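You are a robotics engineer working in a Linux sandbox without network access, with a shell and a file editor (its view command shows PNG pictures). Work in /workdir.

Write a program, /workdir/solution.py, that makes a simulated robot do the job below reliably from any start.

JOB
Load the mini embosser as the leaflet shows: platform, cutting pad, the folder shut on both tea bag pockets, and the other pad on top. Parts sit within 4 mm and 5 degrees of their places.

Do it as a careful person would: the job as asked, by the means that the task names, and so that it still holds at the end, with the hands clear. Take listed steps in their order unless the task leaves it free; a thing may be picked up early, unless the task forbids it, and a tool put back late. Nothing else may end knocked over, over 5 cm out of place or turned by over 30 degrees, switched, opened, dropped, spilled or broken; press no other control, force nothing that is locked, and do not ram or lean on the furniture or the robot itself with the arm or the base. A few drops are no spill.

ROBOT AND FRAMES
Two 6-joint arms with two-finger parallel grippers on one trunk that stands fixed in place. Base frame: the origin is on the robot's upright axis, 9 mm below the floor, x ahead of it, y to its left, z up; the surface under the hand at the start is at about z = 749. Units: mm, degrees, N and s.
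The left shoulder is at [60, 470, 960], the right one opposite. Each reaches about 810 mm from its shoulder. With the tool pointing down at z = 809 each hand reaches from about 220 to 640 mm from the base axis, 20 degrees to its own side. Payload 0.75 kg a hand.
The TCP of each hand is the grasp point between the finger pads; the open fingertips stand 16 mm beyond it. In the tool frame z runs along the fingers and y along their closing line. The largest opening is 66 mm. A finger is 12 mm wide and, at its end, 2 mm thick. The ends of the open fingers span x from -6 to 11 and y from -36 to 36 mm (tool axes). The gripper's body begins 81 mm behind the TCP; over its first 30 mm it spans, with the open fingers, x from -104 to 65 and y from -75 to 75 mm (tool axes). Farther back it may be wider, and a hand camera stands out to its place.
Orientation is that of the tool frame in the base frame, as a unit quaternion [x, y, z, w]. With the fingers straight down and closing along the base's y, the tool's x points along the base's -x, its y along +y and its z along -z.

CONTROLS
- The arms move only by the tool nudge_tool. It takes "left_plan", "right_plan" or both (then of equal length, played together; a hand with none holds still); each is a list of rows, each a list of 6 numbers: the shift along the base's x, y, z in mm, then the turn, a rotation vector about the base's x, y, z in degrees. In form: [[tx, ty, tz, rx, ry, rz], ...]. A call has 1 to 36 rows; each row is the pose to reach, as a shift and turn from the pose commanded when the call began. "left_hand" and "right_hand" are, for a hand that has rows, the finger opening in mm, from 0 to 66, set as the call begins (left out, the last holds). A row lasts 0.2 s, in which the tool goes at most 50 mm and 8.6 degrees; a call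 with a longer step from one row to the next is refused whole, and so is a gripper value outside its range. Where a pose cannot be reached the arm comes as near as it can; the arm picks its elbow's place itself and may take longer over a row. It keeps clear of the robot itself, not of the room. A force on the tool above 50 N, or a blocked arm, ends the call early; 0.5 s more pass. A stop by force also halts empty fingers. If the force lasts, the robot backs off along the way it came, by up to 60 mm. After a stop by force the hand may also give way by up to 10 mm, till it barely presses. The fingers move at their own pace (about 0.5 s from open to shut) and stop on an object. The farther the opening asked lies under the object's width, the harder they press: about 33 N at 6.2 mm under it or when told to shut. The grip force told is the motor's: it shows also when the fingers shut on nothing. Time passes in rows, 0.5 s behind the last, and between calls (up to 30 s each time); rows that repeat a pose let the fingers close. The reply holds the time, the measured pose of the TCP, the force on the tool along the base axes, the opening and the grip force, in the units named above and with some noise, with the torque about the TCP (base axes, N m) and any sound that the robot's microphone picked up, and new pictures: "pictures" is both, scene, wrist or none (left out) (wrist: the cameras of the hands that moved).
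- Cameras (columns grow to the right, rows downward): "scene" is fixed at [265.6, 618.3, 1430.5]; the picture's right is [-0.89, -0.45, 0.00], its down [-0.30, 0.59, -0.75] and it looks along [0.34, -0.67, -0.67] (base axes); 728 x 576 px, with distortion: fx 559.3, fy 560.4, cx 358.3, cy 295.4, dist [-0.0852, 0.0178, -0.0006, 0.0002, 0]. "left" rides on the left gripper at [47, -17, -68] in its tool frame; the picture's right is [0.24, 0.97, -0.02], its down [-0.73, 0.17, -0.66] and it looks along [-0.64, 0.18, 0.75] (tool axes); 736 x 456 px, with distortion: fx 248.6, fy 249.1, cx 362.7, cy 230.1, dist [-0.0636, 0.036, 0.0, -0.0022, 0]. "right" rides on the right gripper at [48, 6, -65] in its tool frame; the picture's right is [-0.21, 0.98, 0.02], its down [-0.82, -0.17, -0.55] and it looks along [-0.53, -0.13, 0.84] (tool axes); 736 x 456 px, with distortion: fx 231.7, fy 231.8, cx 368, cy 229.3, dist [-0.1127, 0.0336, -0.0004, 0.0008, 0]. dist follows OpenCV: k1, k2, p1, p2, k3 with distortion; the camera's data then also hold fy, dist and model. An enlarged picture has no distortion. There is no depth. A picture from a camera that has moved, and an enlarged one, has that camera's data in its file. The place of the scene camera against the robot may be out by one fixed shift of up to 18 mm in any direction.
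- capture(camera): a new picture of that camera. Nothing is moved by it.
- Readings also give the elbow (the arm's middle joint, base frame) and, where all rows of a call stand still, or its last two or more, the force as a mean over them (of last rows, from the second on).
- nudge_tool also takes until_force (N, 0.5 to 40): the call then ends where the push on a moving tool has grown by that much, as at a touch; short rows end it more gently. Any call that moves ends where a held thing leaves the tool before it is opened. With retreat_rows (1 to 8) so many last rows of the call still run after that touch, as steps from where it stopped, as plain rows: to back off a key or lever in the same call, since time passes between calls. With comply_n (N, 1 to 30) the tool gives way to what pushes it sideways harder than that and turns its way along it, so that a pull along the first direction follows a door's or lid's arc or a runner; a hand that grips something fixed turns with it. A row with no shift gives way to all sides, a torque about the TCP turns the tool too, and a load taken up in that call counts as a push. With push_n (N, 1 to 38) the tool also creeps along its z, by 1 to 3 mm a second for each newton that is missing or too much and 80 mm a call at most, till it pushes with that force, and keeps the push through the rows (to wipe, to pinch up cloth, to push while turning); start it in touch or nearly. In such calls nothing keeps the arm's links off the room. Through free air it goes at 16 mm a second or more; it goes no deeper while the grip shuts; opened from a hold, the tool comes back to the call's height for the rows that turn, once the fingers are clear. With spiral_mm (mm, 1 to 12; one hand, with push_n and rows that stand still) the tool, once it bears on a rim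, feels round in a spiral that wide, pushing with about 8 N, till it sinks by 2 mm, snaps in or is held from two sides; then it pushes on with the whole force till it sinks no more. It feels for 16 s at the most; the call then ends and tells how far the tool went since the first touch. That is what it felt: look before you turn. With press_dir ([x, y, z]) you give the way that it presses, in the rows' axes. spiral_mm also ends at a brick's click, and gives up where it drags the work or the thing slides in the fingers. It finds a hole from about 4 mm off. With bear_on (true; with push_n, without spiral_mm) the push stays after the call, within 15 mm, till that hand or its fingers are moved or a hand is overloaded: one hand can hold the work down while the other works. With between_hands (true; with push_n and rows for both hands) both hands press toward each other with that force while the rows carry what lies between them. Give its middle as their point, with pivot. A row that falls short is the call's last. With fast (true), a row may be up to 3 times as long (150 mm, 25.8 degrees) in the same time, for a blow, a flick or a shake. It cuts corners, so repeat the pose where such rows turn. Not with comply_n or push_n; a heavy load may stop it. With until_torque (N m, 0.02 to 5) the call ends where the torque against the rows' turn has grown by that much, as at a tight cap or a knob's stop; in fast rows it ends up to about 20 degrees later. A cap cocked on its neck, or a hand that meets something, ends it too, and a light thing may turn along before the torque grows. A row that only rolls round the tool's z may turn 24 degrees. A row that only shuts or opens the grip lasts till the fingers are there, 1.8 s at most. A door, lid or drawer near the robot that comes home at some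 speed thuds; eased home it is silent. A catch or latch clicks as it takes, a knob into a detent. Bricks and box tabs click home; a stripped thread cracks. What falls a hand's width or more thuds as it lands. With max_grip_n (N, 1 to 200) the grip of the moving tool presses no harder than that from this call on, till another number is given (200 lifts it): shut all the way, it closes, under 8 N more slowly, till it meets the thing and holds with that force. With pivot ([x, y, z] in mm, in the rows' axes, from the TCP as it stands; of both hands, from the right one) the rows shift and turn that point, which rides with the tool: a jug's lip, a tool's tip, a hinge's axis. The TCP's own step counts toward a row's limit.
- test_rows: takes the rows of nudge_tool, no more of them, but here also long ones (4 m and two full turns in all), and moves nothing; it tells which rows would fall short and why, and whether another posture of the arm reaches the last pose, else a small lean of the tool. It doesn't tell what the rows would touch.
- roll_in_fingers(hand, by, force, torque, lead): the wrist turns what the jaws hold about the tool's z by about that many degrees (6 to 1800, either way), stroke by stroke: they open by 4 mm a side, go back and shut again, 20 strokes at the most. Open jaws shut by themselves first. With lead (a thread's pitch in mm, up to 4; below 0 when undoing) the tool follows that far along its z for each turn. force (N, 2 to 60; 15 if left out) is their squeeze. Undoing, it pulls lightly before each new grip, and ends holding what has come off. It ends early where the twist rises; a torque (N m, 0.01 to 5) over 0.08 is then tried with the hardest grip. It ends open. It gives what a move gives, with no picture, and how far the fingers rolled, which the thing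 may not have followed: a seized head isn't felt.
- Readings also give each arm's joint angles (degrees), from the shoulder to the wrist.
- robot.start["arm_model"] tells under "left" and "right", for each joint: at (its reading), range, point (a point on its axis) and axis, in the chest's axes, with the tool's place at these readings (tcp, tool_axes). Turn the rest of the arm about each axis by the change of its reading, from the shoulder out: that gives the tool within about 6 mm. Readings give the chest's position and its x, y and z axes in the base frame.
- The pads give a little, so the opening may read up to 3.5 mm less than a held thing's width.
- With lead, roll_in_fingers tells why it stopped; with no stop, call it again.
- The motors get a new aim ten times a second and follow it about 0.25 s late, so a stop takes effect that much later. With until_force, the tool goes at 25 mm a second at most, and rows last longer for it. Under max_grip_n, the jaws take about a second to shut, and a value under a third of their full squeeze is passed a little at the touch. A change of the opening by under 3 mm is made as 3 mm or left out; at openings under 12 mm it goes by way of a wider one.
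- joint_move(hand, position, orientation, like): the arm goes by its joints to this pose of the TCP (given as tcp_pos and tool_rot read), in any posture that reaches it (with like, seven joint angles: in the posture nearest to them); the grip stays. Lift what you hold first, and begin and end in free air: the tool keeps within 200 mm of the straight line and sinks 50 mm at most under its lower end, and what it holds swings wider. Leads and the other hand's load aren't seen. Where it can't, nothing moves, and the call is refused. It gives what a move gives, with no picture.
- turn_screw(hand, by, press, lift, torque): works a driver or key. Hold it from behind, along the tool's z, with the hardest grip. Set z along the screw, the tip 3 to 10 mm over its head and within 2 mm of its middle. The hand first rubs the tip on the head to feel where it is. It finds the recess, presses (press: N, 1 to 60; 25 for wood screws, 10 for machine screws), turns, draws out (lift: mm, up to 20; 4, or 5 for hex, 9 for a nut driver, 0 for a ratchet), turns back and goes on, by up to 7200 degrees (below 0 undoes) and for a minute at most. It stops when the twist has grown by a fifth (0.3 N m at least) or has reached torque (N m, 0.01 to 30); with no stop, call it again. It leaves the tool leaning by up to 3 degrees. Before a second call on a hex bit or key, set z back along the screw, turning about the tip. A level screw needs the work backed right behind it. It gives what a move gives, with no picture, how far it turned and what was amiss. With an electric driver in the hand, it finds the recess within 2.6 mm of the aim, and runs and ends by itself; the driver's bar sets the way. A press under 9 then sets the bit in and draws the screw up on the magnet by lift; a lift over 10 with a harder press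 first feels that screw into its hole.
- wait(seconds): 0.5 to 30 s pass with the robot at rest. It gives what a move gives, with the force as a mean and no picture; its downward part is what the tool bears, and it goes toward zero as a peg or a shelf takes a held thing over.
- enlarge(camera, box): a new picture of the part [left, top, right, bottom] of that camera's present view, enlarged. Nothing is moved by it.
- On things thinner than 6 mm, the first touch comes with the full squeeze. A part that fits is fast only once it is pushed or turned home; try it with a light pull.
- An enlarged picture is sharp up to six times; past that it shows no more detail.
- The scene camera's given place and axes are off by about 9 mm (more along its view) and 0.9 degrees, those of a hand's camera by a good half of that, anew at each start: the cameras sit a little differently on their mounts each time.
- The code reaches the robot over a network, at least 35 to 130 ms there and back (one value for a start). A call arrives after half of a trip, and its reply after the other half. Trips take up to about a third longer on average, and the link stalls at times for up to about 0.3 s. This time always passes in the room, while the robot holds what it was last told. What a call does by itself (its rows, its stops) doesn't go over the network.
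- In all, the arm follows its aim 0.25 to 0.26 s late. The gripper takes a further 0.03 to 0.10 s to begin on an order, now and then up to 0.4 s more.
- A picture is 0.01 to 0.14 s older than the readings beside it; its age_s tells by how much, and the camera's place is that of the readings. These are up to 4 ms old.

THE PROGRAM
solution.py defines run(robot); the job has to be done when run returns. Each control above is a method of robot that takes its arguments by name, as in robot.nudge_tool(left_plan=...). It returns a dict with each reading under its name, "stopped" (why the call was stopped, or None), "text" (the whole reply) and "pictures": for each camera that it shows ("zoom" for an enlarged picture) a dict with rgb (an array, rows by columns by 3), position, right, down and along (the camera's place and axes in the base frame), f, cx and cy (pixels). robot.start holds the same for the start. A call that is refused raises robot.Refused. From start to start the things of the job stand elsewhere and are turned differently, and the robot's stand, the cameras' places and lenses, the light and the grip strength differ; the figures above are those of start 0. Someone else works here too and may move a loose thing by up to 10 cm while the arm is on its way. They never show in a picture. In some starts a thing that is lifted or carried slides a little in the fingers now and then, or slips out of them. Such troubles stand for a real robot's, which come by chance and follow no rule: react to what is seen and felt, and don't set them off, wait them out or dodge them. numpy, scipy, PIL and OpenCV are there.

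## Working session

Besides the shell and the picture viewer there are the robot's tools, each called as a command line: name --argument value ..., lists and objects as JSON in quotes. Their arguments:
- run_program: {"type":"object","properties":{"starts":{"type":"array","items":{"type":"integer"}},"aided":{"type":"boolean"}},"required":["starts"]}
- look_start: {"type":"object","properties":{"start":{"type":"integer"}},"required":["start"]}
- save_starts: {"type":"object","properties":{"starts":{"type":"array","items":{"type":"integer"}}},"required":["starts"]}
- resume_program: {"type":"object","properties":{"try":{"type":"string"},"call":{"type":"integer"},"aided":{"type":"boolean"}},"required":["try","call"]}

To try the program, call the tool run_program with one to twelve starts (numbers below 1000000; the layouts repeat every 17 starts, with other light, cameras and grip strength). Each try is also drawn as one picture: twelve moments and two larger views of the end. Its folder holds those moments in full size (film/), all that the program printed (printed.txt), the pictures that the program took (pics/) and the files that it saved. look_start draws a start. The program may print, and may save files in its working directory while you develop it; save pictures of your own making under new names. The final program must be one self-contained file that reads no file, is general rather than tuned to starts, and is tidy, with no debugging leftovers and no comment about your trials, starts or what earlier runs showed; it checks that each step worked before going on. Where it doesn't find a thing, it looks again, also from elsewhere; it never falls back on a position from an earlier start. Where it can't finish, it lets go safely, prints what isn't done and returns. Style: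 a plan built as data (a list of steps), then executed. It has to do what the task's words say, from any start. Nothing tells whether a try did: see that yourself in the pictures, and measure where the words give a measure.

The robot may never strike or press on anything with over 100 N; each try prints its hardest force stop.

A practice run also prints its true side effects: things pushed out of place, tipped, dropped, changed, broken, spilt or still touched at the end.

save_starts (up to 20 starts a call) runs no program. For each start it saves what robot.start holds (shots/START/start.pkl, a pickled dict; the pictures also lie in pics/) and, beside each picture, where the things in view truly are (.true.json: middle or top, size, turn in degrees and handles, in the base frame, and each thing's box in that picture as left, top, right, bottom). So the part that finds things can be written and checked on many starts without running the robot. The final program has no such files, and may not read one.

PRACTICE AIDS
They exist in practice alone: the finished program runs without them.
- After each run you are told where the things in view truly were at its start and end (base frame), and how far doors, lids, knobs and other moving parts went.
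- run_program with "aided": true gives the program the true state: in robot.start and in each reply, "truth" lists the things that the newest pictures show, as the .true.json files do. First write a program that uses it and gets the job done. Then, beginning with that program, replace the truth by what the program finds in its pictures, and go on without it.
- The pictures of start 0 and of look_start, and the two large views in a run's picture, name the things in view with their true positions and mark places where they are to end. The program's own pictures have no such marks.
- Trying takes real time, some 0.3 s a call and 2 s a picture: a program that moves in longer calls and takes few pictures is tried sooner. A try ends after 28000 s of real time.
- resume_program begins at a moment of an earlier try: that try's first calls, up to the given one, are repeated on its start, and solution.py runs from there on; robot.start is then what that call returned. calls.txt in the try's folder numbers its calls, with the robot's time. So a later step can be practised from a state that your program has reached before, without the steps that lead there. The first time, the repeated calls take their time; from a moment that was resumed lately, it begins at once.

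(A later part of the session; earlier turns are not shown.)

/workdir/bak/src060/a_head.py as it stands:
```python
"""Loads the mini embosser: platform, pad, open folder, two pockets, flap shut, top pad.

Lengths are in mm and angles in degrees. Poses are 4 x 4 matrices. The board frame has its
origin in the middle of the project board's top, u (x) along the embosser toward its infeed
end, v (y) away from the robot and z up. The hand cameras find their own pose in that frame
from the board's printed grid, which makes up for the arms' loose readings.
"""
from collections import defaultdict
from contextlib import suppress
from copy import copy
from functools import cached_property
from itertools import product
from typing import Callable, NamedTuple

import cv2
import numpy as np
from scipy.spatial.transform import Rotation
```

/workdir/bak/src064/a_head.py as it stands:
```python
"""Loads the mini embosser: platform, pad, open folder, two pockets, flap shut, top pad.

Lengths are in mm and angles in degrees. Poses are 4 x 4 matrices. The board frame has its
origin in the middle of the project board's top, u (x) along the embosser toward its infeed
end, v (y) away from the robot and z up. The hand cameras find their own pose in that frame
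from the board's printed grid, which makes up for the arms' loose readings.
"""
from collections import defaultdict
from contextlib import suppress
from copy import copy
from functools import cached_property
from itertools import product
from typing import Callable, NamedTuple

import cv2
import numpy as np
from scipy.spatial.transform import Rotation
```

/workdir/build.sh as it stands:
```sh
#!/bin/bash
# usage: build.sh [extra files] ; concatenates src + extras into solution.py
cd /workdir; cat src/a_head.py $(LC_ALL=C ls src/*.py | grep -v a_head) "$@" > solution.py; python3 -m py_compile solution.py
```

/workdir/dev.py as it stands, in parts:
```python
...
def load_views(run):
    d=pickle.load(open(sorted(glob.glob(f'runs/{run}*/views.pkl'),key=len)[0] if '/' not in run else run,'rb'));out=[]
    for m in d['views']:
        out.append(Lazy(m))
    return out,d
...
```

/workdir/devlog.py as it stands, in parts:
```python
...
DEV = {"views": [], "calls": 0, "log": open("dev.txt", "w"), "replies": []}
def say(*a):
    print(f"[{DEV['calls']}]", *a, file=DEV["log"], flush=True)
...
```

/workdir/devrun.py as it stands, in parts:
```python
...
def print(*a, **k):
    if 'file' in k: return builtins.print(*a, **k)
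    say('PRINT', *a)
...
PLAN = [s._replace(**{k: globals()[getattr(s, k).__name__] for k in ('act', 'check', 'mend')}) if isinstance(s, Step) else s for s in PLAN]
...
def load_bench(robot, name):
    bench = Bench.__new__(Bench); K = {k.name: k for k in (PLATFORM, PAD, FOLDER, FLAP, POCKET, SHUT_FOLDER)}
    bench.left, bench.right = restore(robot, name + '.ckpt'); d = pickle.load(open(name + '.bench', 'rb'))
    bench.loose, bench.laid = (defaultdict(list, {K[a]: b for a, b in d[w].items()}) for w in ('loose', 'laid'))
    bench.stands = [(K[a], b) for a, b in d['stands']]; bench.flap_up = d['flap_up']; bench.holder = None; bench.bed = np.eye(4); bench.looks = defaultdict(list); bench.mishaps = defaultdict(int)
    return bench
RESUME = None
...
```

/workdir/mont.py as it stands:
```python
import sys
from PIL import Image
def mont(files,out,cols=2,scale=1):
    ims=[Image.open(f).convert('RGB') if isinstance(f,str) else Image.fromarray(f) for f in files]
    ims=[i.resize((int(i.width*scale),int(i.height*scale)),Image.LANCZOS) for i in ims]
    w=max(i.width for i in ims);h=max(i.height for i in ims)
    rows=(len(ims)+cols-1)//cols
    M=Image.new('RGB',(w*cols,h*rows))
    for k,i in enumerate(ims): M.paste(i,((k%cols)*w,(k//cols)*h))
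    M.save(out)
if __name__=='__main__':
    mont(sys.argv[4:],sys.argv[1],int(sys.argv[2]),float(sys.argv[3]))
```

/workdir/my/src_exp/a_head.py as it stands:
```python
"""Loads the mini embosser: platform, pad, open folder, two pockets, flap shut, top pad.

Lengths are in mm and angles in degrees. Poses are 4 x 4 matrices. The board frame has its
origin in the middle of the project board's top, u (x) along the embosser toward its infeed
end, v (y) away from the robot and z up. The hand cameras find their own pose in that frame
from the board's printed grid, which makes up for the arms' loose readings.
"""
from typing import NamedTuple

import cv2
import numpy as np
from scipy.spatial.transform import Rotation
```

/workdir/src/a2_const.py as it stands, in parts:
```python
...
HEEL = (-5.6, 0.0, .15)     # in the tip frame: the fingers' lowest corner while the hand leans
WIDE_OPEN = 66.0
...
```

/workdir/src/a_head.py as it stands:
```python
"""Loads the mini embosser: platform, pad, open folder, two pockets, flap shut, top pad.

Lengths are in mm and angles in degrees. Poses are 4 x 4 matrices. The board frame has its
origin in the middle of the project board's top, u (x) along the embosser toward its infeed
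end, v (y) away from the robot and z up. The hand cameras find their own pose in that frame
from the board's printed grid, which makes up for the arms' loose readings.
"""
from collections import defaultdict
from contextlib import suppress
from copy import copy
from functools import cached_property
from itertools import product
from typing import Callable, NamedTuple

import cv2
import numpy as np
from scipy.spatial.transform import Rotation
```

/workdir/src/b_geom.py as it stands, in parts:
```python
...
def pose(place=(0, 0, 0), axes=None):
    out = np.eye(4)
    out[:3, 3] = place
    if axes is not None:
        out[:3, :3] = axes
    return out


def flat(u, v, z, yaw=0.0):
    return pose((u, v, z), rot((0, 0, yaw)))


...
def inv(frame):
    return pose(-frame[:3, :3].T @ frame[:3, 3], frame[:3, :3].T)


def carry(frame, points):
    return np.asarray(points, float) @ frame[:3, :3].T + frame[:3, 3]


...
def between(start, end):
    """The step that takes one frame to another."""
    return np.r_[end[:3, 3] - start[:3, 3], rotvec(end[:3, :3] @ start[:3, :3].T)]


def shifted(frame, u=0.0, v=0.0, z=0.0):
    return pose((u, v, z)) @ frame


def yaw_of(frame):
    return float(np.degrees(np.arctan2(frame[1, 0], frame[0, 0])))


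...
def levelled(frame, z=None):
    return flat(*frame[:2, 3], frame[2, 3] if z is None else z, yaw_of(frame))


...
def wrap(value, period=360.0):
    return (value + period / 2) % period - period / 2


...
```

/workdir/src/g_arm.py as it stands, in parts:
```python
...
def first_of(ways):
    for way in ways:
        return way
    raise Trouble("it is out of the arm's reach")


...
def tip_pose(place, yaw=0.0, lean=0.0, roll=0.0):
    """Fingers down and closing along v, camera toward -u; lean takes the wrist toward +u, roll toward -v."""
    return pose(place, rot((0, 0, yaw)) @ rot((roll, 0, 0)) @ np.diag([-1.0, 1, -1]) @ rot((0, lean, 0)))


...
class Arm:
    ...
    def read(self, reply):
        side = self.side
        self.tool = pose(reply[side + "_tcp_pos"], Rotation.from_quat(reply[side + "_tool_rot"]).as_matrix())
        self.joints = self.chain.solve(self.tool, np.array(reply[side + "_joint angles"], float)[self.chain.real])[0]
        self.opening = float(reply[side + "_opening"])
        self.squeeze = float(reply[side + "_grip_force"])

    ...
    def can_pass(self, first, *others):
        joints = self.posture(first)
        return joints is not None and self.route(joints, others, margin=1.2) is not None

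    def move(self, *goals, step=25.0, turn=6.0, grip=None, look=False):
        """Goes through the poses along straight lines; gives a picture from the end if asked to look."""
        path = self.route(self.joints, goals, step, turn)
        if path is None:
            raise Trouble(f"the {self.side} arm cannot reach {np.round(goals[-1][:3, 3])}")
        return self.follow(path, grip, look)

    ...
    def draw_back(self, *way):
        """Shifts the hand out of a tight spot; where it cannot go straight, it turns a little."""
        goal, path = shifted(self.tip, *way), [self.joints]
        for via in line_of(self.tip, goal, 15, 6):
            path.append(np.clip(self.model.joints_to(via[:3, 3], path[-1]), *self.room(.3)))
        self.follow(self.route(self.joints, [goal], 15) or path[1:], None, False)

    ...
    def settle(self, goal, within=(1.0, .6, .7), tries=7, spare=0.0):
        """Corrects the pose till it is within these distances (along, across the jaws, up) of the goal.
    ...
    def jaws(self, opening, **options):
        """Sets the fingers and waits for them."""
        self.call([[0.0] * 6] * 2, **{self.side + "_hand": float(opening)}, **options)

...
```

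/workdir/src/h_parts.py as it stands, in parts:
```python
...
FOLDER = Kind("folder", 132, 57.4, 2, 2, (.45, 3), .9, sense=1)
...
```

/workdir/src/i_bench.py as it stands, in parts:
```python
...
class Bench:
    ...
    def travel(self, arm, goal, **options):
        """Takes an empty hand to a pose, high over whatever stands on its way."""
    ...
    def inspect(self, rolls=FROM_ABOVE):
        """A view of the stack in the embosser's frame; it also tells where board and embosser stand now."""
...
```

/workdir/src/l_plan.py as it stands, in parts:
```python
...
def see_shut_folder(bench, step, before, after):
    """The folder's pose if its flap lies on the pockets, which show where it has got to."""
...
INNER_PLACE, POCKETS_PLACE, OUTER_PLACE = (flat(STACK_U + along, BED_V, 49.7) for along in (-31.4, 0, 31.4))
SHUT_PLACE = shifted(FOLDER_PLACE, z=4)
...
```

```bash
cd /workdir && for f in my/n.py my/s.py my/r.py; do echo "--- $f"; head -20 $f | cut -c1-200; done; grep -H "checkpoint step7" runs/072_*/dev.txt runs/064_*/dev.txt; sed -n '/^def fit_part/,/^class Chart/p' src/h_parts.py
```

```text
--- my/n.py

def stack(tag, bench):
    b = [t for t in DEV['start']['truth'] if 'board' in t['name']]
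    if b: DEV['B'] = inv(flat(*b[0]['centre'], b[0]['yaw']))
    B = DEV['B']
    ts = sorted([(carry(B, t['centre'])[2] + .001 * carry(B, t['centre'])[0], '%s(%.0f %.0f %.0f)' % (t['name'].split()[-1][:3], *(carry(B, t['centre'])[:2] - (15, 75)), wrap(t['yaw'] - yaw_of(inv(B))
    say(tag, *[t[1] for t in ts])


def resumed(robot):
    bench = load_bench(robot, RESUME)
    step = PLAN[-2]; rng = np.random.default_rng(1)
    now = see_shut_folder(bench, step, None, bench.inspect())
    for turn in (3, -2, 1, -3, 2, -1, 2.5):
        was = now
        push_round(bench, SHUT_FOLDER, bench.bed @ was, turn)
        now = see_shut_folder(bench, step, None, bench.inspect())
        say('TRIAL', turn, *DEV['drag'], between(was, now)[[0, 1, 5]].round(1))
        drag(bench, bench.right, bench.bed @ now, between(now, step.place)[:2])
        now = see_shut_folder(bench, step, None, bench.inspect())
--- my/s.py

def flap_now():
    return [(t['name'][-4:], t.get('now') or t.get('tilt')) for t in DEV['last']['truth'] if 'folder' in t['name']]
_jaws = Arm.jaws
def jaws(self, opening):
    if self.side == 'left' and opening == 0:
        mode = DEV['mode']
        if mode == 'steps':
            for o in (18, 14, 0): _jaws(self, o); say('  ', self.opening, flap_now())
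            return
        if mode == 'slow':
            self.call([[0.0] * 6], left_hand=0.0, max_grip_n=4); say('  ', self.opening, self.squeeze, flap_now())
            self.call([[0.0] * 6]); say('  ', self.opening, self.squeeze, flap_now())
            self.call([[0.0] * 6], left_hand=0.0, max_grip_n=200); say('  ', self.opening, self.squeeze, flap_now())
            return
        _jaws(self, 0); say('  ', self.opening, self.squeeze, flap_now())
        return
    _jaws(self, opening)
Arm.jaws = jaws
def resumed(robot):
--- my/r.py

def tp(near):
    B = DEV['B']
    ts = [t for t in DEV['last'].get('truth') or [] if 'pocket' in t['name']]
    if not ts: return None
    t = min(ts, key=lambda t: norm(carry(B, t['centre']) - near[:3, 3]))
    return np.r_[carry(B, t['centre']).round(1), wrap(t['yaw'] - yaw_of(inv(B))), t['tilt']]


def put_back(bench, seen, stand):
    arm = bench.right
    held = tip_pose((3, 0, -1), 0, 35) @ inv(pose(HEEL))
    bench.travel(arm, shifted(seen @ held, z=20), grip=50)
    for deeper in (1, 2, 3):
        arm.move(shifted(seen @ held, z=3), step=8); arm.settle(shifted(seen @ held, z=3), (2, .8, 1))
        arm.press(shifted(seen @ held, z=-deeper)); arm.jaws(42)
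        arm.move(shifted(arm.tip, z=15), step=5, look=True)
        if tp(seen)[2] > seen[2, 3] + 6: break
        say('missed', deeper); arm.jaws(50)
    else:
runs/072_start100/dev.txt:[384] checkpoint step7
runs/072_start101/dev.txt:[243] checkpoint step7
runs/072_start103/dev.txt:[200] checkpoint step7
runs/072_start104/dev.txt:[335] checkpoint step7
runs/072_start106/dev.txt:[243] checkpoint step7
runs/072_start107/dev.txt:[194] checkpoint step7
runs/072_start110/dev.txt:[234] checkpoint step7
runs/064_start76/dev.txt:[265] checkpoint step7
runs/064_start77/dev.txt:[190] checkpoint step7
runs/064_start79/dev.txt:[236] checkpoint step7
runs/064_start80/dev.txt:[212] checkpoint step7
runs/064_start81/dev.txt:[250] checkpoint step7
runs/064_start82/dev.txt:[243] checkpoint step7
runs/064_start83/dev.txt:[268] checkpoint step7
runs/064_start84/dev.txt:[281] checkpoint step7
runs/064_start85/dev.txt:[256] checkpoint step7
runs/064_start90/dev.txt:[201] checkpoint step7
runs/064_start95/dev.txt:[261] checkpoint step7
runs/064_start99/dev.txt:[239] checkpoint step7
def fit_part(views, kind, frame, doubt, reaches=(7, 4, 3), edges=3, faint=0):
    """A part's pose fitted to at least so many of its edges, and how well they bear it out, from 0 to 1.

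    The doubt is that of its shift and turn in its own axes, and of its bow. So many faint edges do not count.
    A green part is first fitted by its colour, as its print has edges too.
    """
    def probes(step, view):
        return np.vstack(outline(kind, frame @ moved(np.eye(4), step[:6]), view.frame[:3, 3], step[6]))

    step, doubt = np.zeros(7), np.maximum(doubt, .01)
    if kind.green:
        tinted = [view.showing(view.in_green) for view in views]
        step, reaches = fit_edges(tinted, probes, step, doubt, (18, 12, 8, 5, 3), 1, .05)[0], (3, 3)
    if kind is FOLDER:
        views = [view.showing(view.seamless) for view in views]
    step, _, met, seen = fit_edges(views, probes, step, doubt, reaches, kind.sense)
    ends = np.cumsum([len(edge) for edge in outline(kind, frame, frame[:3, 3])])[:-1]
    shares = sorted(hits.sum() / tries.sum() for hits, tries in zip(np.split(met, ends), np.split(seen, ends))
                    if tries.sum() > 5)[faint:]
    return frame @ moved(np.eye(4), step[:6]), (shares[0] + np.mean(shares)) / 2 if len(shares) >= edges else 0.0


class Chart:
```

```bash
cd /workdir && cat > my/g.py <<'EOF'

def stack(tag, bench):
    b = [t for t in DEV['start']['truth'] if 'board' in t['name']]
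    if b: DEV['B'] = inv(flat(*b[0]['centre'], b[0]['yaw']))
    B = DEV['B']
    ts = sorted([(carry(B, t['centre'])[2] + .001 * carry(B, t['centre'])[0], '%s(%.1f %.1f %.0f)' % (t['name'].split()[-1][:3], *(carry(B, t['centre'])[:2] - (15, 75)), wrap(t['yaw'] - yaw_of(inv(B)), 180))) for t in DEV['last']['truth'] if ('pad' in t['name'] or 'pocket' in t['name'] or t['name'] == 'embossing folder') and 'yaw' in t and carry(B, t['centre'])[2] > 30])
    say(tag, *[t[1] for t in ts])


def shift_folder(bench, way):
    arm, folder = bench.right, bench.bed @ levelled(bench.laid[FOLDER][0], SHUT_PLACE[2, 3])

    def poses(roll, along, lean):
        return [folder @ tip_pose((along, 0, z), 0, lean, tip) @ inv(pose(HEEL)) for z, tip in ((30, 16), (5 + roll / 2, roll + 2), (-3.5, roll))]
    choice = first_of(c for c in product((0, 2, 4), (0, 25, 50), (42, 50)) if arm.can_pass(*poses(*c), way @ poses(*c)[-1]))
    above, over, hold = poses(*choice)
    bench.travel(arm, above, grip=WIDE_OPEN, look=True)
    arm.move(over, step=8)
    arm.settle(over, (3, 1, 2), tries=3)
    arm.move(hold, step=4)
    arm.settle(hold, (3, .6, .7))
    t = DEV['last']['t']
    arm.jaws(0, max_grip_n=FORCE)
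    start = arm.tip
    say(' grip', choice, arm.opening, arm.squeeze, 'dt %.1f' % (DEV['last']['t'] - t), 'miss', between(hold, start).round(1))
    goal = way @ shifted(hold, between(hold, start)[0], 0, between(hold, start)[2])
    arm.move(goal, step=2, turn=1.5)
    arm.settle(goal, (.5, .5, 1), tries=4)
    say(' went', between(POCKETS_PLACE, arm.tip @ inv(start) @ POCKETS_PLACE).round(1))
    arm.jaws(WIDE_OPEN, max_grip_n=200)
    arm.draw_back(8, -choice[0] / 2, 30)

FORCE = 2
def resumed(robot):
    bench = load_bench(robot, RESUME)
    step = PLAN[-2]
    now = see_shut_folder(bench, step, None, bench.inspect())
    stack('start', bench)
    for ask in ((2, 0, 0), (-2, 1.5, 0), (0, -1.5, 2), (-1, -1, -3), (1, 1, 1), (0, 0, 0)):
        was = now
        shift_folder(bench, bench.bed @ POCKETS_PLACE @ flat(*ask[:2], 0, ask[2]) @ inv(bench.bed @ POCKETS_PLACE))
        now = see_shut_folder(bench, step, None, bench.inspect())
        stack('TRIAL %s %s' % (ask, between(was, now)[[0, 1, 5]].round(1)), bench)
EOF
echo "RESUME='/workdir/runs/072_start107/step7'" > my/res.py; ./build.sh devlog.py devrun.py my/g.py my/res.py; tail -3 my/n.py | cut -c1-100; grep -c . runs/072_start107/calls.txt; sed -n 193,196p runs/072_start107/calls.txt | cut -c1-150
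```

```text
        was, lying = lying, see_layer(bench, step, bench.looks[PAD][-1], bench.inspect()); stack('af
        say('TRIAL', between(was, goal)[[0, 1, 5]].round(1), 'got', between(was, lying)[[0, 1, 5]].r
RESUME = '/workdir/runs/064_start76/step6'
216
193 463.7 s nudge_tool
194 468.5 s nudge_tool
195 471.6 s nudge_tool
196 475.8 s nudge_tool
```

resume_program --try "072_start107" --call 194 --aided true

```text
start 107: the program ran to its end; ended at 533 s after 36 calls; force stops 0; side effects: none; picture: runs/077_start107/film.png
truly, at the start (base frame, mm): mini platform middle [443.0, -326.0, 750.0], turned -95.0 degrees; mini cutting pad middle [364.0, -317.0, 754.0], turned -93.0 degrees; mini embossing folder middle [259.0, 142.0, 756.0], turned -92.0 degrees; small tea bag pocket middle [260.0, -19.0, 753.0], turned -87.0 degrees; small tea bag pocket middle [256.0, -133.0, 753.0], turned -95.0 degrees; mini cutting pad middle [261.0, -314.0, 754.0], turned -91.0 degrees; mini crank middle [425.0, -7.0, 809.0], turned to -0.0 degrees (shut 0.0, open 360.0); mini folder flap middle [316.0, 140.0, 756.0], turned to 180.0 degrees (shut 0.0, open 180.0); mini embosser middle [445.0, -37.0, 792.0], turned -92.0 degrees; mini roller middle [445.0, -14.0, 762.0], turned to -0.0 degrees (shut 0.0, open 360.0); grey project board middle [368.0, -97.0, 743.0], turned -92.0 degrees; leaflet middle [664.0, -144.0, 863.0], turned -90.0 degrees
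truly, at the end (base frame, mm): mini platform middle [442.0, -116.0, 780.0], turned -92.0 degrees; mini cutting pad middle [442.0, -114.0, 788.0], turned -92.0 degrees; mini embossing folder middle [494.0, -113.0, 764.0], turned -92.0 degrees; small tea bag pocket middle [481.0, -80.0, 781.0], turned -103.0 degrees; small tea bag pocket middle [481.0, -146.0, 779.0], turned -86.0 degrees; mini cutting pad middle [261.0, -314.0, 754.0], turned -91.0 degrees; mini folder flap middle [497.0, -113.0, 766.0], turned to 0.6 degrees (shut 0.0, open 180.0); mini embosser middle [445.0, -37.0, 792.0], turned -92.0 degrees; mini crank middle [425.0, -7.0, 809.0], turned to -0.2 degrees (shut 0.0, open 360.0); grey project board middle [368.0, -97.0, 743.0], turned -92.0 degrees; mini roller middle [445.0, -14.0, 762.0], turned to -0.2 degrees (shut 0.0, open 360.0); leaflet middle [664.0, -144.0, 863.0], turned -90.0 degrees
truly, parts that move: mini crank turns from 0 (shut) to 360 (open) degrees: -0 at the start, -0.2 to -0 on the way, -0.2 at the end; mini folder flap turns from 0 (shut) to 180 (open) degrees: 180 at the start, -0 to 180 on the way, 0.6 at the end; mini roller turns from 0 (shut) to 360 (open) degrees: -0 at the start, -0.2 to -0 on the way, -0.2 at the end
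```

```bash
cd /workdir && cut -c1-200 runs/077_start107/dev.txt | head -40
```

```text
[1] CHECK shut folder [14.1 74.6 52.7] -0.4 t0 TRUE[13. 74. 47.] 0.0 t0   
[1] start pad(-0.6 -0.5 0) poc(-32.6 -1.6 1) poc(32.5 -1.3 0)
[5]  grip (0, 0, 42) 55.7 1.7 dt 1.7 miss [-0.2  0.6 -0.  -0.1 -0.1 -0.1]
[7]  went [ 2.  -0.2 -0.   0.1  0.4 -0. ]
[11] CHECK shut folder [16.1 75.1 52.7] -0.4 t0 TRUE[15. 75. 47.] 0.0 t0   
[11] TRIAL (2, 0, 0) [2.  0.5 0. ] pad(-0.6 -0.5 0) poc(-30.6 -1.5 1) poc(34.5 -1.2 0)
[17]  grip (0, 0, 42) 55.6 2.7 dt 2.3 miss [-0.8 -0.1  0.7 -0.2  0.1 -0.5]
[19]  went [-1.9  1.9  0.  -0.  -0.   0.4]
[23] CHECK shut folder [14.1 77.2 52.7] 1.1 t0 TRUE[13. 77. 47.] 1.0 t0   
[23] TRIAL (-2, 1.5, 0) [-2.   2.   1.5] pad(-0.6 -0.5 0) poc(-31.6 0.5 1) poc(32.4 1.7 1)
[31]  grip (0, 0, 42) 0.0 1.5 dt 5.0 miss [-0.5  0.4  2.4  0.4  0.1 -0.3]
[32]  went [ 0.2 -1.4  0.4 -0.2 -0.1  2.6]
[36] Traceback (most recent call last):
  File "solution.py", line 2119, in dev_run
    try: body(Logged(robot))
         ~~~~^^^^^^^^^^^^^^^
  File "solution.py", line 2235, in resumed
    now = see_shut_folder(bench, step, None, bench.inspect())
  File "solution.py", line 2161, in g
    r = f(*a, **k); after(r, *a); return r
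  File "solution.py", line 1974, in see_shut_folder
    raise Trouble("the pockets no longer show in the folder")
<run_path>.Trouble: the pockets no longer show in the folder

[36] PRINT (robot))
         ~~~~^^^^^^^^^^^^^^^
  File "solution.py", line 2235, in resumed
    now = see_shut_folder(bench, step, None, bench.inspect())
  File "solution.py", line 2161, in g
    r = f(*a, **k); after(r, *a); return r
  File "solution.py", line 1974, in see_shut_folder
    raise Trouble("the pockets no longer show in the folder")
<run_path>.Trouble: the pockets no longer show in the folder

[36] cpu 6.483892598
```

```bash
cd /workdir && cat > t_g.py <<'EOF'
from dev import *
V,d=load_views(sys.argv[1]);a,b=map(int,sys.argv[2:4])
for c,n,r in d['replies']:
    if a<=c<=b: print(c,'%.1f'%r['t'],np.round(r['right_tcp_pos'],1),r['right_opening'],r['right_grip_force'],np.round(r['right_force']),[l for l in r['text'].splitlines() if 'hear' in l])
EOF
python3 t_g.py 077_start107 2 32; ls runs/077_start107/film
```

```text
2 473.9 [ 443.4 -125.7  844. ] 65.5 0.0 [-8. -7.  5.] []
3 476.0 [ 447.4 -125.7  818.3] 65.5 0.1 [-11.  -5.   4.] []
4 477.4 [ 447.3 -126.3  809.9] 65.5 0.0 [-10.  -5.   5.] []
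5 479.1 [ 448.3 -125.5  810. ] 55.7 1.7 [-8. -4.  4.] []
6 480.5 [ 448.4 -127.2  810.3] 55.9 1.7 [ 6.  4. -6.] []
7 481.5 [ 448.1 -127.6  809.9] 55.9 2.2 [13.  6. -6.] []
8 482.6 [ 447.4 -127.4  809.4] 65.8 0.0 [11.  4. -6.] []
9 484.4 [ 446.5 -135.8  838.2] 65.8 0.1 [10.  7. -8.] []
10 486.2 [ 435.7 -134.9  871.9] 65.8 0.0 [12.  6. -6.] []
11 488.0 [ 444.6 -152.   878.6] 65.8 0.1 [12.  6. -5.] []
12 491.4 [ 444.8 -128.   843. ] 65.8 0.0 [-9. -6.  4.] []
13 493.5 [ 447.1 -127.6  818.8] 65.8 0.0 [-12.  -5.   4.] []
14 494.9 [ 448.5 -128.2  809.1] 65.8 0.1 [-11.  -5.   4.] []
15 496.1 [ 448.3 -128.7  808.7] 65.8 0.0 [10.  5. -8.] []
16 497.0 [ 448.  -127.1  810.1] 65.8 0.2 [13.  6. -8.] []
17 499.3 [ 448.1 -127.   810.6] 55.6 2.7 [12.  5. -1.] []
18 500.7 [ 450.7 -124.4  810.5] 55.6 2.4 [-12.  -7.   4.] []
19 501.9 [ 450.1 -125.1  810.7] 55.6 2.6 [12.  5. -1.] []
20 503.0 [ 449.4 -125.3  810.6] 65.7 0.0 [12.  5. -7.] []
21 504.8 [ 448.  -133.4  840.9] 65.7 0.0 [12.  7. -7.] []
22 506.6 [ 437.  -132.9  872.9] 65.7 0.1 [11.  6. -5.] []
23 508.4 [ 446.4 -151.7  878.7] 65.7 0.1 [13.  6. -4.] []
24 512.0 [ 445.9 -126.1  841.8] 65.7 0.0 [-8. -6.  5.] []
25 514.1 [ 449.3 -126.   818.2] 65.7 0.0 [-10.  -6.   4.] []
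26 515.5 [ 451.1 -125.7  810.7] 65.7 0.1 [-11.  -5.   3.] []
27 516.4 [ 451.  -125.7  809.3] 65.7 0.0 [2. 1. 3.] []
28 517.6 [ 450.1 -125.7  809. ] 65.7 0.1 [12.  5. -7.] []
29 518.6 [ 449.9 -125.5  808.9] 65.7 0.0 [ 7.  5. -9.] []
30 519.5 [ 450.5 -125.7  810.7] 65.7 0.0 [13.  6. -7.] []
31 524.5 [ 450.7 -125.2  812.5] 0.0 1.5 [11.  5. -6.] []
32 526.3 [ 449.6 -124.9  813.1] 0.0 1.3 [-11.  -4.   4.] []
00_0s.png
01_24s.png
02_62s.png
03_94s.png
04_119s.png
05_154s.png
06_197s.png
07_249s.png
08_308s.png
09_361s.png
10_450s.png
11_533s.png
```

View /workdir/runs/077_start107/film.png

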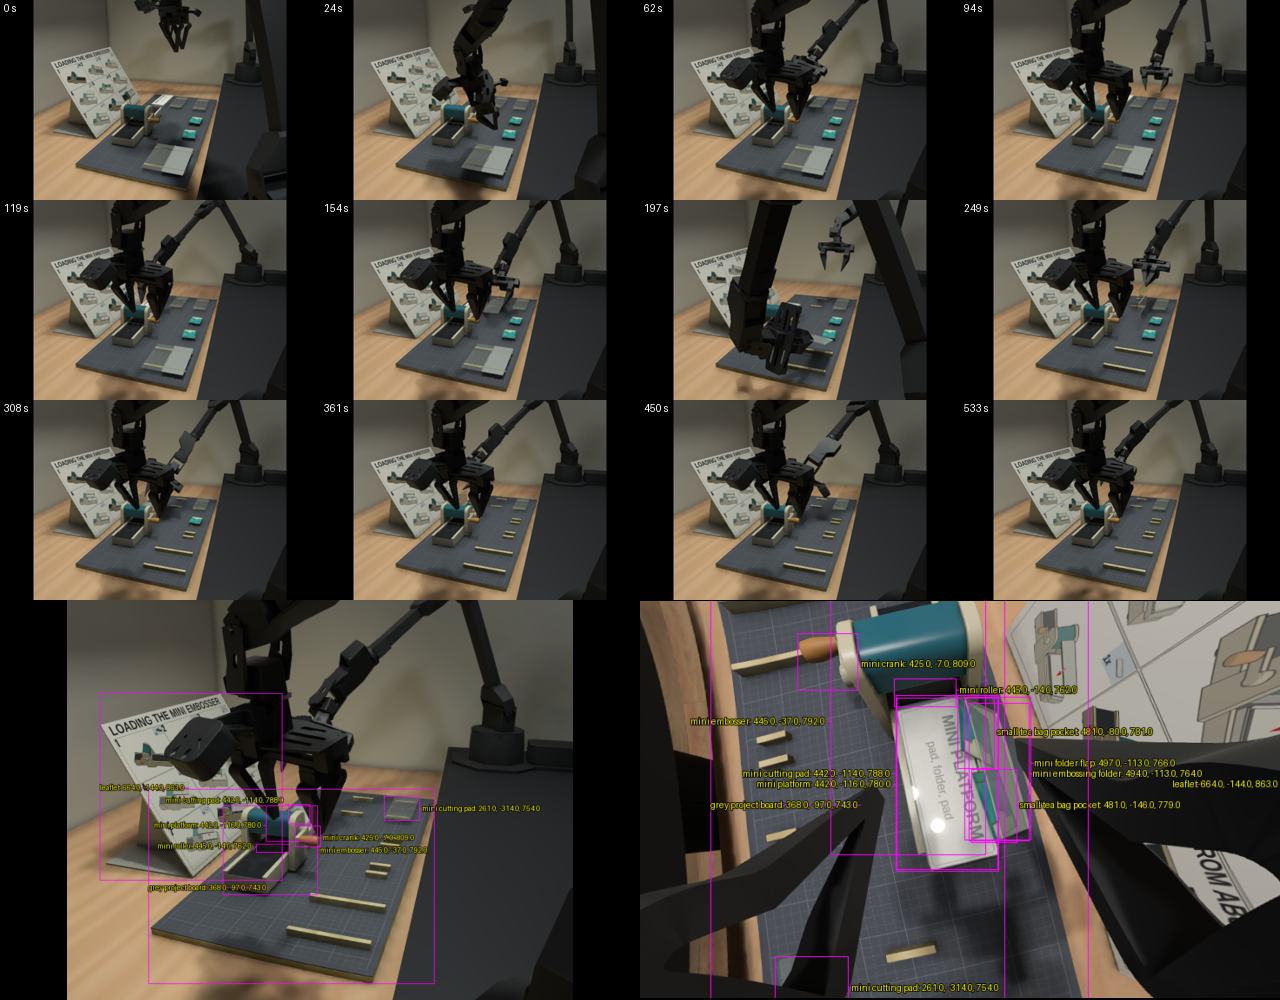

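```bash
cd /workdir && sed -i 's/arm.jaws(0, max_grip_n=FORCE)/arm.jaws(54.5, max_grip_n=FORCE)/; s/(-3.5, roll)/(-4.6, roll)/; s/(1, 1, 1), (0, 0, 0))/(1, 1, 1), (0, 0, 0), (2, -1, 2), (-2, 1, -2))/' my/g.py && ./build.sh devlog.py devrun.py my/g.py my/res.py
```

```text
(no output)
```

resume_program --try "072_start107" --call 194 --aided true

```text
start 107: the program ran to its end; ended at 624 s after 91 calls; force stops 0; side effects: none; picture: runs/078_start107/film.png
truly, at the start (base frame, mm): mini platform middle [443.0, -326.0, 750.0], turned -95.0 degrees; mini cutting pad middle [364.0, -317.0, 754.0], turned -93.0 degrees; mini embossing folder middle [259.0, 142.0, 756.0], turned -92.0 degrees; small tea bag pocket middle [260.0, -19.0, 753.0], turned -87.0 degrees; small tea bag pocket middle [256.0, -133.0, 753.0], turned -95.0 degrees; mini cutting pad middle [261.0, -314.0, 754.0], turned -91.0 degrees; mini crank middle [425.0, -7.0, 809.0], turned to -0.0 degrees (shut 0.0, open 360.0); mini folder flap middle [316.0, 140.0, 756.0], turned to 180.0 degrees (shut 0.0, open 180.0); mini embosser middle [445.0, -37.0, 792.0], turned -92.0 degrees; mini roller middle [445.0, -14.0, 762.0], turned to -0.0 degrees (shut 0.0, open 360.0); grey project board middle [368.0, -97.0, 743.0], turned -92.0 degrees; leaflet middle [664.0, -144.0, 863.0], turned -90.0 degrees
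truly, at the end (base frame, mm): mini platform middle [442.0, -116.0, 780.0], turned -92.0 degrees; mini cutting pad middle [442.0, -114.0, 788.0], turned -92.0 degrees; mini embossing folder middle [433.0, -107.0, 790.0], turned -91.0 degrees; small tea bag pocket middle [434.0, -78.0, 792.0], turned -90.0 degrees; small tea bag pocket middle [431.0, -143.0, 792.0], turned -90.0 degrees; mini cutting pad middle [261.0, -314.0, 754.0], turned -91.0 degrees; mini folder flap middle [433.0, -107.0, 794.0], turned to -0.0 degrees (shut 0.0, open 180.0); mini embosser middle [445.0, -37.0, 792.0], turned -92.0 degrees; mini crank middle [425.0, -7.0, 809.0], turned to -0.3 degrees (shut 0.0, open 360.0); grey project board middle [368.0, -97.0, 743.0], turned -92.0 degrees; mini roller middle [445.0, -14.0, 762.0], turned to -0.3 degrees (shut 0.0, open 360.0); leaflet middle [664.0, -144.0, 863.0], turned -90.0 degrees
truly, parts that move: mini crank turns from 0 (shut) to 360 (open) degrees: -0 at the start, -0.3 to -0 on the way, -0.3 at the end; mini folder flap turns from 0 (shut) to 180 (open) degrees: 180 at the start, -0 to 180 on the way, -0 at the end; mini roller turns from 0 (shut) to 360 (open) degrees: -0 at the start, -0.3 to -0 on the way, -0.3 at the end
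```

```bash
cd /workdir && grep -v CHECK runs/078_start107/dev.txt | cut -c1-200 | head -40
```

```text
[1] start pad(-0.6 -0.5 0) poc(-32.6 -1.6 1) poc(32.5 -1.3 0)
[5]  grip (0, 0, 42) 55.6 2.3 dt 2.3 miss [-0.2  1.1  0.4 -0.   0.2 -0. ]
[6]  went [ 2.1 -0.6 -0.2  0.   0.1 -0.2]
[10] TRIAL (2, 0, 0) [2.5 0.5 0.8] pad(-0.6 -0.5 0) poc(-30.6 -1.5 1) poc(33.5 -1.3 0)
[14]  grip (0, 0, 42) 55.9 2.2 dt 2.3 miss [-0.6  0.3  0.2 -0.3  0.1 -0.2]
[17]  went [-1.5  1.1  0.1  0.2 -0.1  0.3]
[21] TRIAL (-2, 1.5, 0) [-2.5 -1.5  0.7] pad(-0.6 -0.5 0) poc(-32.5 -4.6 2) poc(31.5 -2.3 1)
[27]  grip (0, 0, 42) 55.4 3.6 dt 1.4 miss [-0.7  0.6  0.4 -0.2  0.2  0. ]
[29]  went [-0.1 -2.6 -0.4  0.1 -0.3  1.9]
[33] TRIAL (0, -1.5, 2) [-0.5 -5.   0.8] pad(-0.6 -0.5 0) poc(-33.3 -9.6 4) poc(30.7 -7.4 3)
[38]  grip (0, 0, 42) 55.7 3.6 dt 1.4 miss [-0.7  1.3  0.1 -0.3  0.4 -0.3]
[40]  went [-1.5 -2.3  0.1  0.2 -0.3 -2.7]
[44] TRIAL (-1, -1, -3) [-3.3  0.6 -2.2] pad(-0.6 -0.5 0) poc(-36.3 -10.7 0) poc(28.8 -12.4 0)
[50]  grip (0, 0, 42) 55.6 2.3 dt 2.3 miss [ 0.5  0.1  0.5 -0.1  0.1 -0.4]
[52]  went [ 0.8  0.7  0.2 -0.1  0.1  1.5]
[56] TRIAL (1, 1, 1) [0.7 0.4 1.5] pad(-0.6 -0.5 0) poc(-35.2 -11.7 2) poc(29.8 -11.4 1)
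[63]  grip (0, 0, 42) 55.7 2.1 dt 2.2 miss [ 1.  -0.4 -0.1 -0.7  0.1 -0.1]
[64]  went [-0.   0.2  0.1  0.2  0.  -0.1]
[68] TRIAL (0, 0, 0) [-0.1  1.6 -0.8] pad(-0.6 -0.5 0) poc(-35.2 -11.7 2) poc(28.8 -11.4 2)
[72]  grip (0, 0, 42) 55.6 2.4 dt 2.3 miss [-0.4  1.2  0.3 -0.4  0.1 -0.3]
[75]  went [ 1.7 -1.9 -0.2  0.3  0.2  2. ]
[79] TRIAL (2, -1, 2) [ 2.7 -5.2  2.2] pad(-0.6 -0.5 0) poc(-33.2 -13.6 4) poc(30.8 -10.4 4)
[84]  grip (0, 0, 42) 55.6 2.3 dt 2.3 miss [-1.4 -1.1 -0.1 -0.2  0.3 -0. ]
[87]  went [-2.   2.3  0.7  0.4 -0.3 -1.9]
[91] TRIAL (-2, 1, -2) [-3.5  4.1 -3. ] pad(-0.6 -0.5 0) poc(-36.3 -9.7 2) poc(28.8 -10.4 2)
[91] cpu 14.103401398
```

```bash
cd /workdir && cat > t_p2.py <<'EOF'
from dev import *
import re
# my estimates at each first check: folder (open), pockets, folder after shut, after square
for p in sys.argv[1:]:
  for r_ in sorted(glob.glob(f'runs/{p}*/dev.txt')):
    txt=open(r_).read()
    if 'CHECK shut folder [' not in txt: continue
    def g(name):
        return [(int(m[0]),np.r_[np.array(m[1].split(),float)[:2],float(m[2])]) for m in re.findall(r'\[(\d+)\] CHECK %s \[([^\]]*)\] (\S+)'%name,txt)]
    marks={m[1]:int(m[0]) for m in re.findall(r'\[(\d+)\] checkpoint step(\d)',txt)}
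    f=g('folder')[-1][1]-(15,75.7,0);ps=[x-(15+31.4*np.sign(x[0]-15),75,0) for c,x in g('pocket')]
    sh=g('shut folder');s0=sh[0][1]-(15,75.7,0);s1=[x for c,x in sh if c>marks.get('6',1e9)]
    s1=s1[0]-(15,75.7,0) if s1 else s0*np.nan
    F=lambda x:'%4.1f %4.1f %4.1f'%tuple(x)
    print(r_[14:-8].rjust(3),'fol',F(f),'| shut d',F(s0-f),'| sq d',F(s1-s0),'=',F(s1),'| poc',' ; '.join(map(F,ps)))
EOF
python3 t_p2.py 060 064 072
```

```text
100 fol  0.0 -0.5  0.4 | shut d -0.5  0.5  0.0 | sq d  0.5  0.5  0.0 =  0.0  0.5  0.4 | poc -1.0 -0.3  2.0 ; -0.4  2.8  6.1
101 fol  0.4 -1.6  0.0 | shut d  0.0  0.5  0.0 | sq d  0.0  0.0  0.0 =  0.4 -1.1  0.0 | poc  2.4 -3.9 -1.0 ;  0.7 -1.7  3.5
103 fol  0.0 -0.5  0.0 | shut d  0.5  2.0 -0.8 | sq d  0.0  0.0  0.0 =  0.5  1.5 -0.8 | poc  2.5  1.7 -3.8 ;  0.5 -2.2  0.3
104 fol  0.0 -0.5 -0.8 | shut d -0.5  0.5  0.0 | sq d  0.5  0.5 -1.5 =  0.0  0.5 -2.3 | poc  2.9 -0.2  0.1 ;  1.1 -0.7  0.9
106 fol  0.0 -0.2  0.4 | shut d  0.0  0.0  0.0 | sq d -0.5  0.0  0.0 = -0.5 -0.2  0.4 | poc -2.0  1.8  3.1 ; -0.8  3.8 -1.4
107 fol  1.7 -0.5  0.4 | shut d  0.0  3.4 -1.5 | sq d -0.1 -1.4  1.5 =  1.6  1.5  0.4 | poc  2.9 -0.9  1.6 ;  3.4 -0.5  1.0
110 fol -0.8  0.7  0.0 | shut d  1.5  2.5 -0.8 | sq d -0.7 -5.5  2.3 =  0.0 -2.3  1.5 | poc  1.3  1.3 -6.6 ; -0.9 -2.0  0.1
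```

```bash
cd /workdir && sed -n '/^def beyond/,/^def veiled_pockets/p' src/h_parts.py; cat ed.py; sed -n '/^def shifted/,/^def /p;/^def between/,/^def /p;/^def moved/,/^def /p;/^def levelled/,/^def /p' src/b_geom.py
```

```text
def beyond(kind, points):
    """How far points of a part's frame lie outside it."""
    return (np.abs(points[..., :2]) - (kind.length / 2, kind.width / 2)).max(-1)


def best_match(image, grid, weights):
    """The shift and turn at which weights(points) gather most from an image over the grid, and how much."""
    best = (np.eye(4), 0.0)
    for yaw in np.arange(-15, 15.1, .75):
        score = cv2.filter2D(image.astype(np.float32), -1, weights(grid @ rot((0, 0, yaw))).astype(np.float32),
                             borderType=cv2.BORDER_CONSTANT)
        if score.max() > best[1]:
            best = (flat(*grid.reshape(-1, 3)[score.argmax()], yaw), float(score.max()))
    return best


def new_layer(before, after, kind, place, pockets=()):
    """The pose of a pale layer that was laid near its place between two views from one spot, or None.

    What is overexposed in the first view may be brighter than it shows. Pockets may hide much of the layer.
    """
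    half, cell = (kind.length / 2 + 30, kind.width / 2 + 24), .5
    (old, was_seen), (new, is_seen) = (view.from_above(place, *half, cell, ()) for view in (before, after))
    was_white, is_white = (cv2.dilate(image, np.ones((3, 3), np.uint8)) > 248 for image in (old, new))
    old, new = (cv2.GaussianBlur(image, (0, 0), 1.2) for image in (old, new))
    valid = cv2.erode((was_seen & is_seen).astype(np.uint8), np.ones((7, 7), np.uint8)).astype(bool)
    grid = lattice(*half, cell)
    for pocket in pockets:
        valid &= beyond(POCKET, carry(inv(pocket) @ place, grid)) > 1.5
    core = valid & (beyond(kind, grid) < (-1 if pockets else -8))
    if core.sum() < 1000:
        return None
    plain, telling = core & ~(was_white | is_white).all(-1), core & ~(was_white & is_white).all(-1)
    old *= np.median(((new + 12) / (old + 12))[valid & (beyond(kind, grid) > 8)], 0)
    veiled = old * (1 - kind.opacity)
    veiled += np.median((new - veiled)[plain if plain.sum() > 200 and kind.opacity < .8 else core], 0)
    models = (np.where(was_white, np.maximum(model, new), model).clip(0, 255) for model in (old, veiled))
    bare, covered = (norm(np.log((new + 12) / (model + 12))) / np.sqrt(3) for model in models)

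    def weights(points):
        mask = np.clip(.5 - beyond(kind, points) / cell, 0, 1)
        return mask / mask.sum()

    step, score = best_match((bare - covered) / (bare + covered + .04) * valid, grid, weights)
    return place @ step if score > .11 * max(telling.sum() / core.sum(), .4) else None


def change(before, after, plane, half_x, half_y):
    """How much the colours differ over a good part of a patch between two views from one spot."""
    (old, was_seen), (new, is_seen) = (view.from_above(plane, half_x, half_y, .8) for view in (before, after))
    step = np.abs(np.log((new + 12) / (old + 12)) - after.ground() + before.ground()).mean(2) * (was_seen & is_seen)
    return float(np.percentile(cv2.morphologyEx(step, cv2.MORPH_OPEN, np.ones((3, 3), np.uint8)), 80))


def greenness(view, plane, half, cell):
    colours, valid = view.from_above(plane, *half, cell, ())
    return cv2.GaussianBlur(np.log((colours[..., 1] + 12) / (colours[..., 0] + 12)), (0, 0), 1.2), valid


def against_rim(outside, cell, inner, rim):
    """Weights that set a shape against its rim, from how far each point lies outside it and which points count."""
    inner, rim = np.clip(.5 - outside / cell, 0, 1) * inner, np.clip(.5 + outside / cell, 0, 1) * rim
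    return inner / inner.sum() - rim / rim.sum()


def see_bed(view, guess):
    """How the embosser stands against its plan, from the lip of its green cover and from its rails; or None.

    The guess stays unless the view plainly shows otherwise. The lip's far end does not count: the flap may veil it.
    """
    half, cell, lip, end = (45, 85), .5, pose(COVER_LIP), BED_ENDS[1]
    green, valid = greenness(view, guess @ lip, half, cell)

    def weights(points):
        front, side = points[..., 0], -points[..., 1] - RAIL_OUTER
        along, corner = (abs(front) < 4) & (abs(side + 30) < 30), (abs(side) < 8) & (abs(front + 3) < 2.5)
        return (2 * against_rim(front, cell, along, along) + against_rim(side, cell, corner, corner)) / 3

    step, score = best_match((green - np.median(green)).clip(0, .25) * valid, lattice(*half, cell), weights)
    if score < .14:
        return None
    rails = [stroke((-35, BED_V + side * RAIL_OUTER, RAIL_TOP), (end, BED_V + side * RAIL_OUTER, RAIL_TOP), (0, side, 0))
             for side in (-1, 1)]

    def bed(shift):
        return guess @ lip @ flat(step[0, 3], shift[0], 0, shift[1]) @ inv(lip)

    starts = [(0, 0)] * bool(abs(step[1, 3]) < 4) + [(step[1, 3], yaw_of(step) + turn) for turn in (0, -2, 2)]
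    for start in starts:
        shift, _, met, _ = fit_edges([view], lambda shift, _: carry(bed(shift), np.vstack(rails)), start, (2, 1.5),
                                     (6, 4, 3), 1, .15)
        miss = between(*(frame @ pose((STACK_U, BED_V, 0)) for frame in (guess, bed(shift))))[[0, 1, 5]] * (.6, 1, 1)
        if met[:len(rails[0])].mean() > .7:
            return bed(shift) if norm(miss) > 1.7 else guess
    return guess @ lip @ step @ inv(lip) if norm(step[:2, 3]) > 6 else guess


def veiled_pockets(view, place, pockets):
def sub(path, old, new, n=1):
    path = path if '/' in path or path.endswith('.py') else __import__('glob').glob(f'src/{path}*')[0]
    s=open(path).read(); assert s.count(old)>=1,(path,old); open(path,'w').write(s.replace(old,new) if n==0 else s.replace(old,new,n))
def fn(path, head, new):
    """replace the def/class starting with `head` (incl. indentation) up to next def at same or lower indentation"""
    import re
    path = path if '/' in path or path.endswith('.py') else __import__('glob').glob(f'src/{path}*')[0]
    s=open(path).read(); i=s.index('\n'+head)+1; ind=len(head)-len(head.lstrip())
    m=re.compile(r'\n+(?= {0,%d}\S)|\n*\Z'%ind).search(s,i+len(head))
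    open(path,'w').write(s[:i]+new.strip('\n')+s[m.start():])
def moved(frame, step):
    """The frame shifted by step[:3] and turned about its own origin by step[3:]."""
    return pose(frame[:3, 3] + step[:3], rot(step[3:]) @ frame[:3, :3])


def between(start, end):
def between(start, end):
    """The step that takes one frame to another."""
    return np.r_[end[:3, 3] - start[:3, 3], rotvec(end[:3, :3] @ start[:3, :3].T)]


def shifted(frame, u=0.0, v=0.0, z=0.0):
def shifted(frame, u=0.0, v=0.0, z=0.0):
    return pose((u, v, z)) @ frame


def yaw_of(frame):
def levelled(frame, z=None):
    return flat(*frame[:2, 3], frame[2, 3] if z is None else z, yaw_of(frame))


def lattice(half_x, half_y, cell):
```

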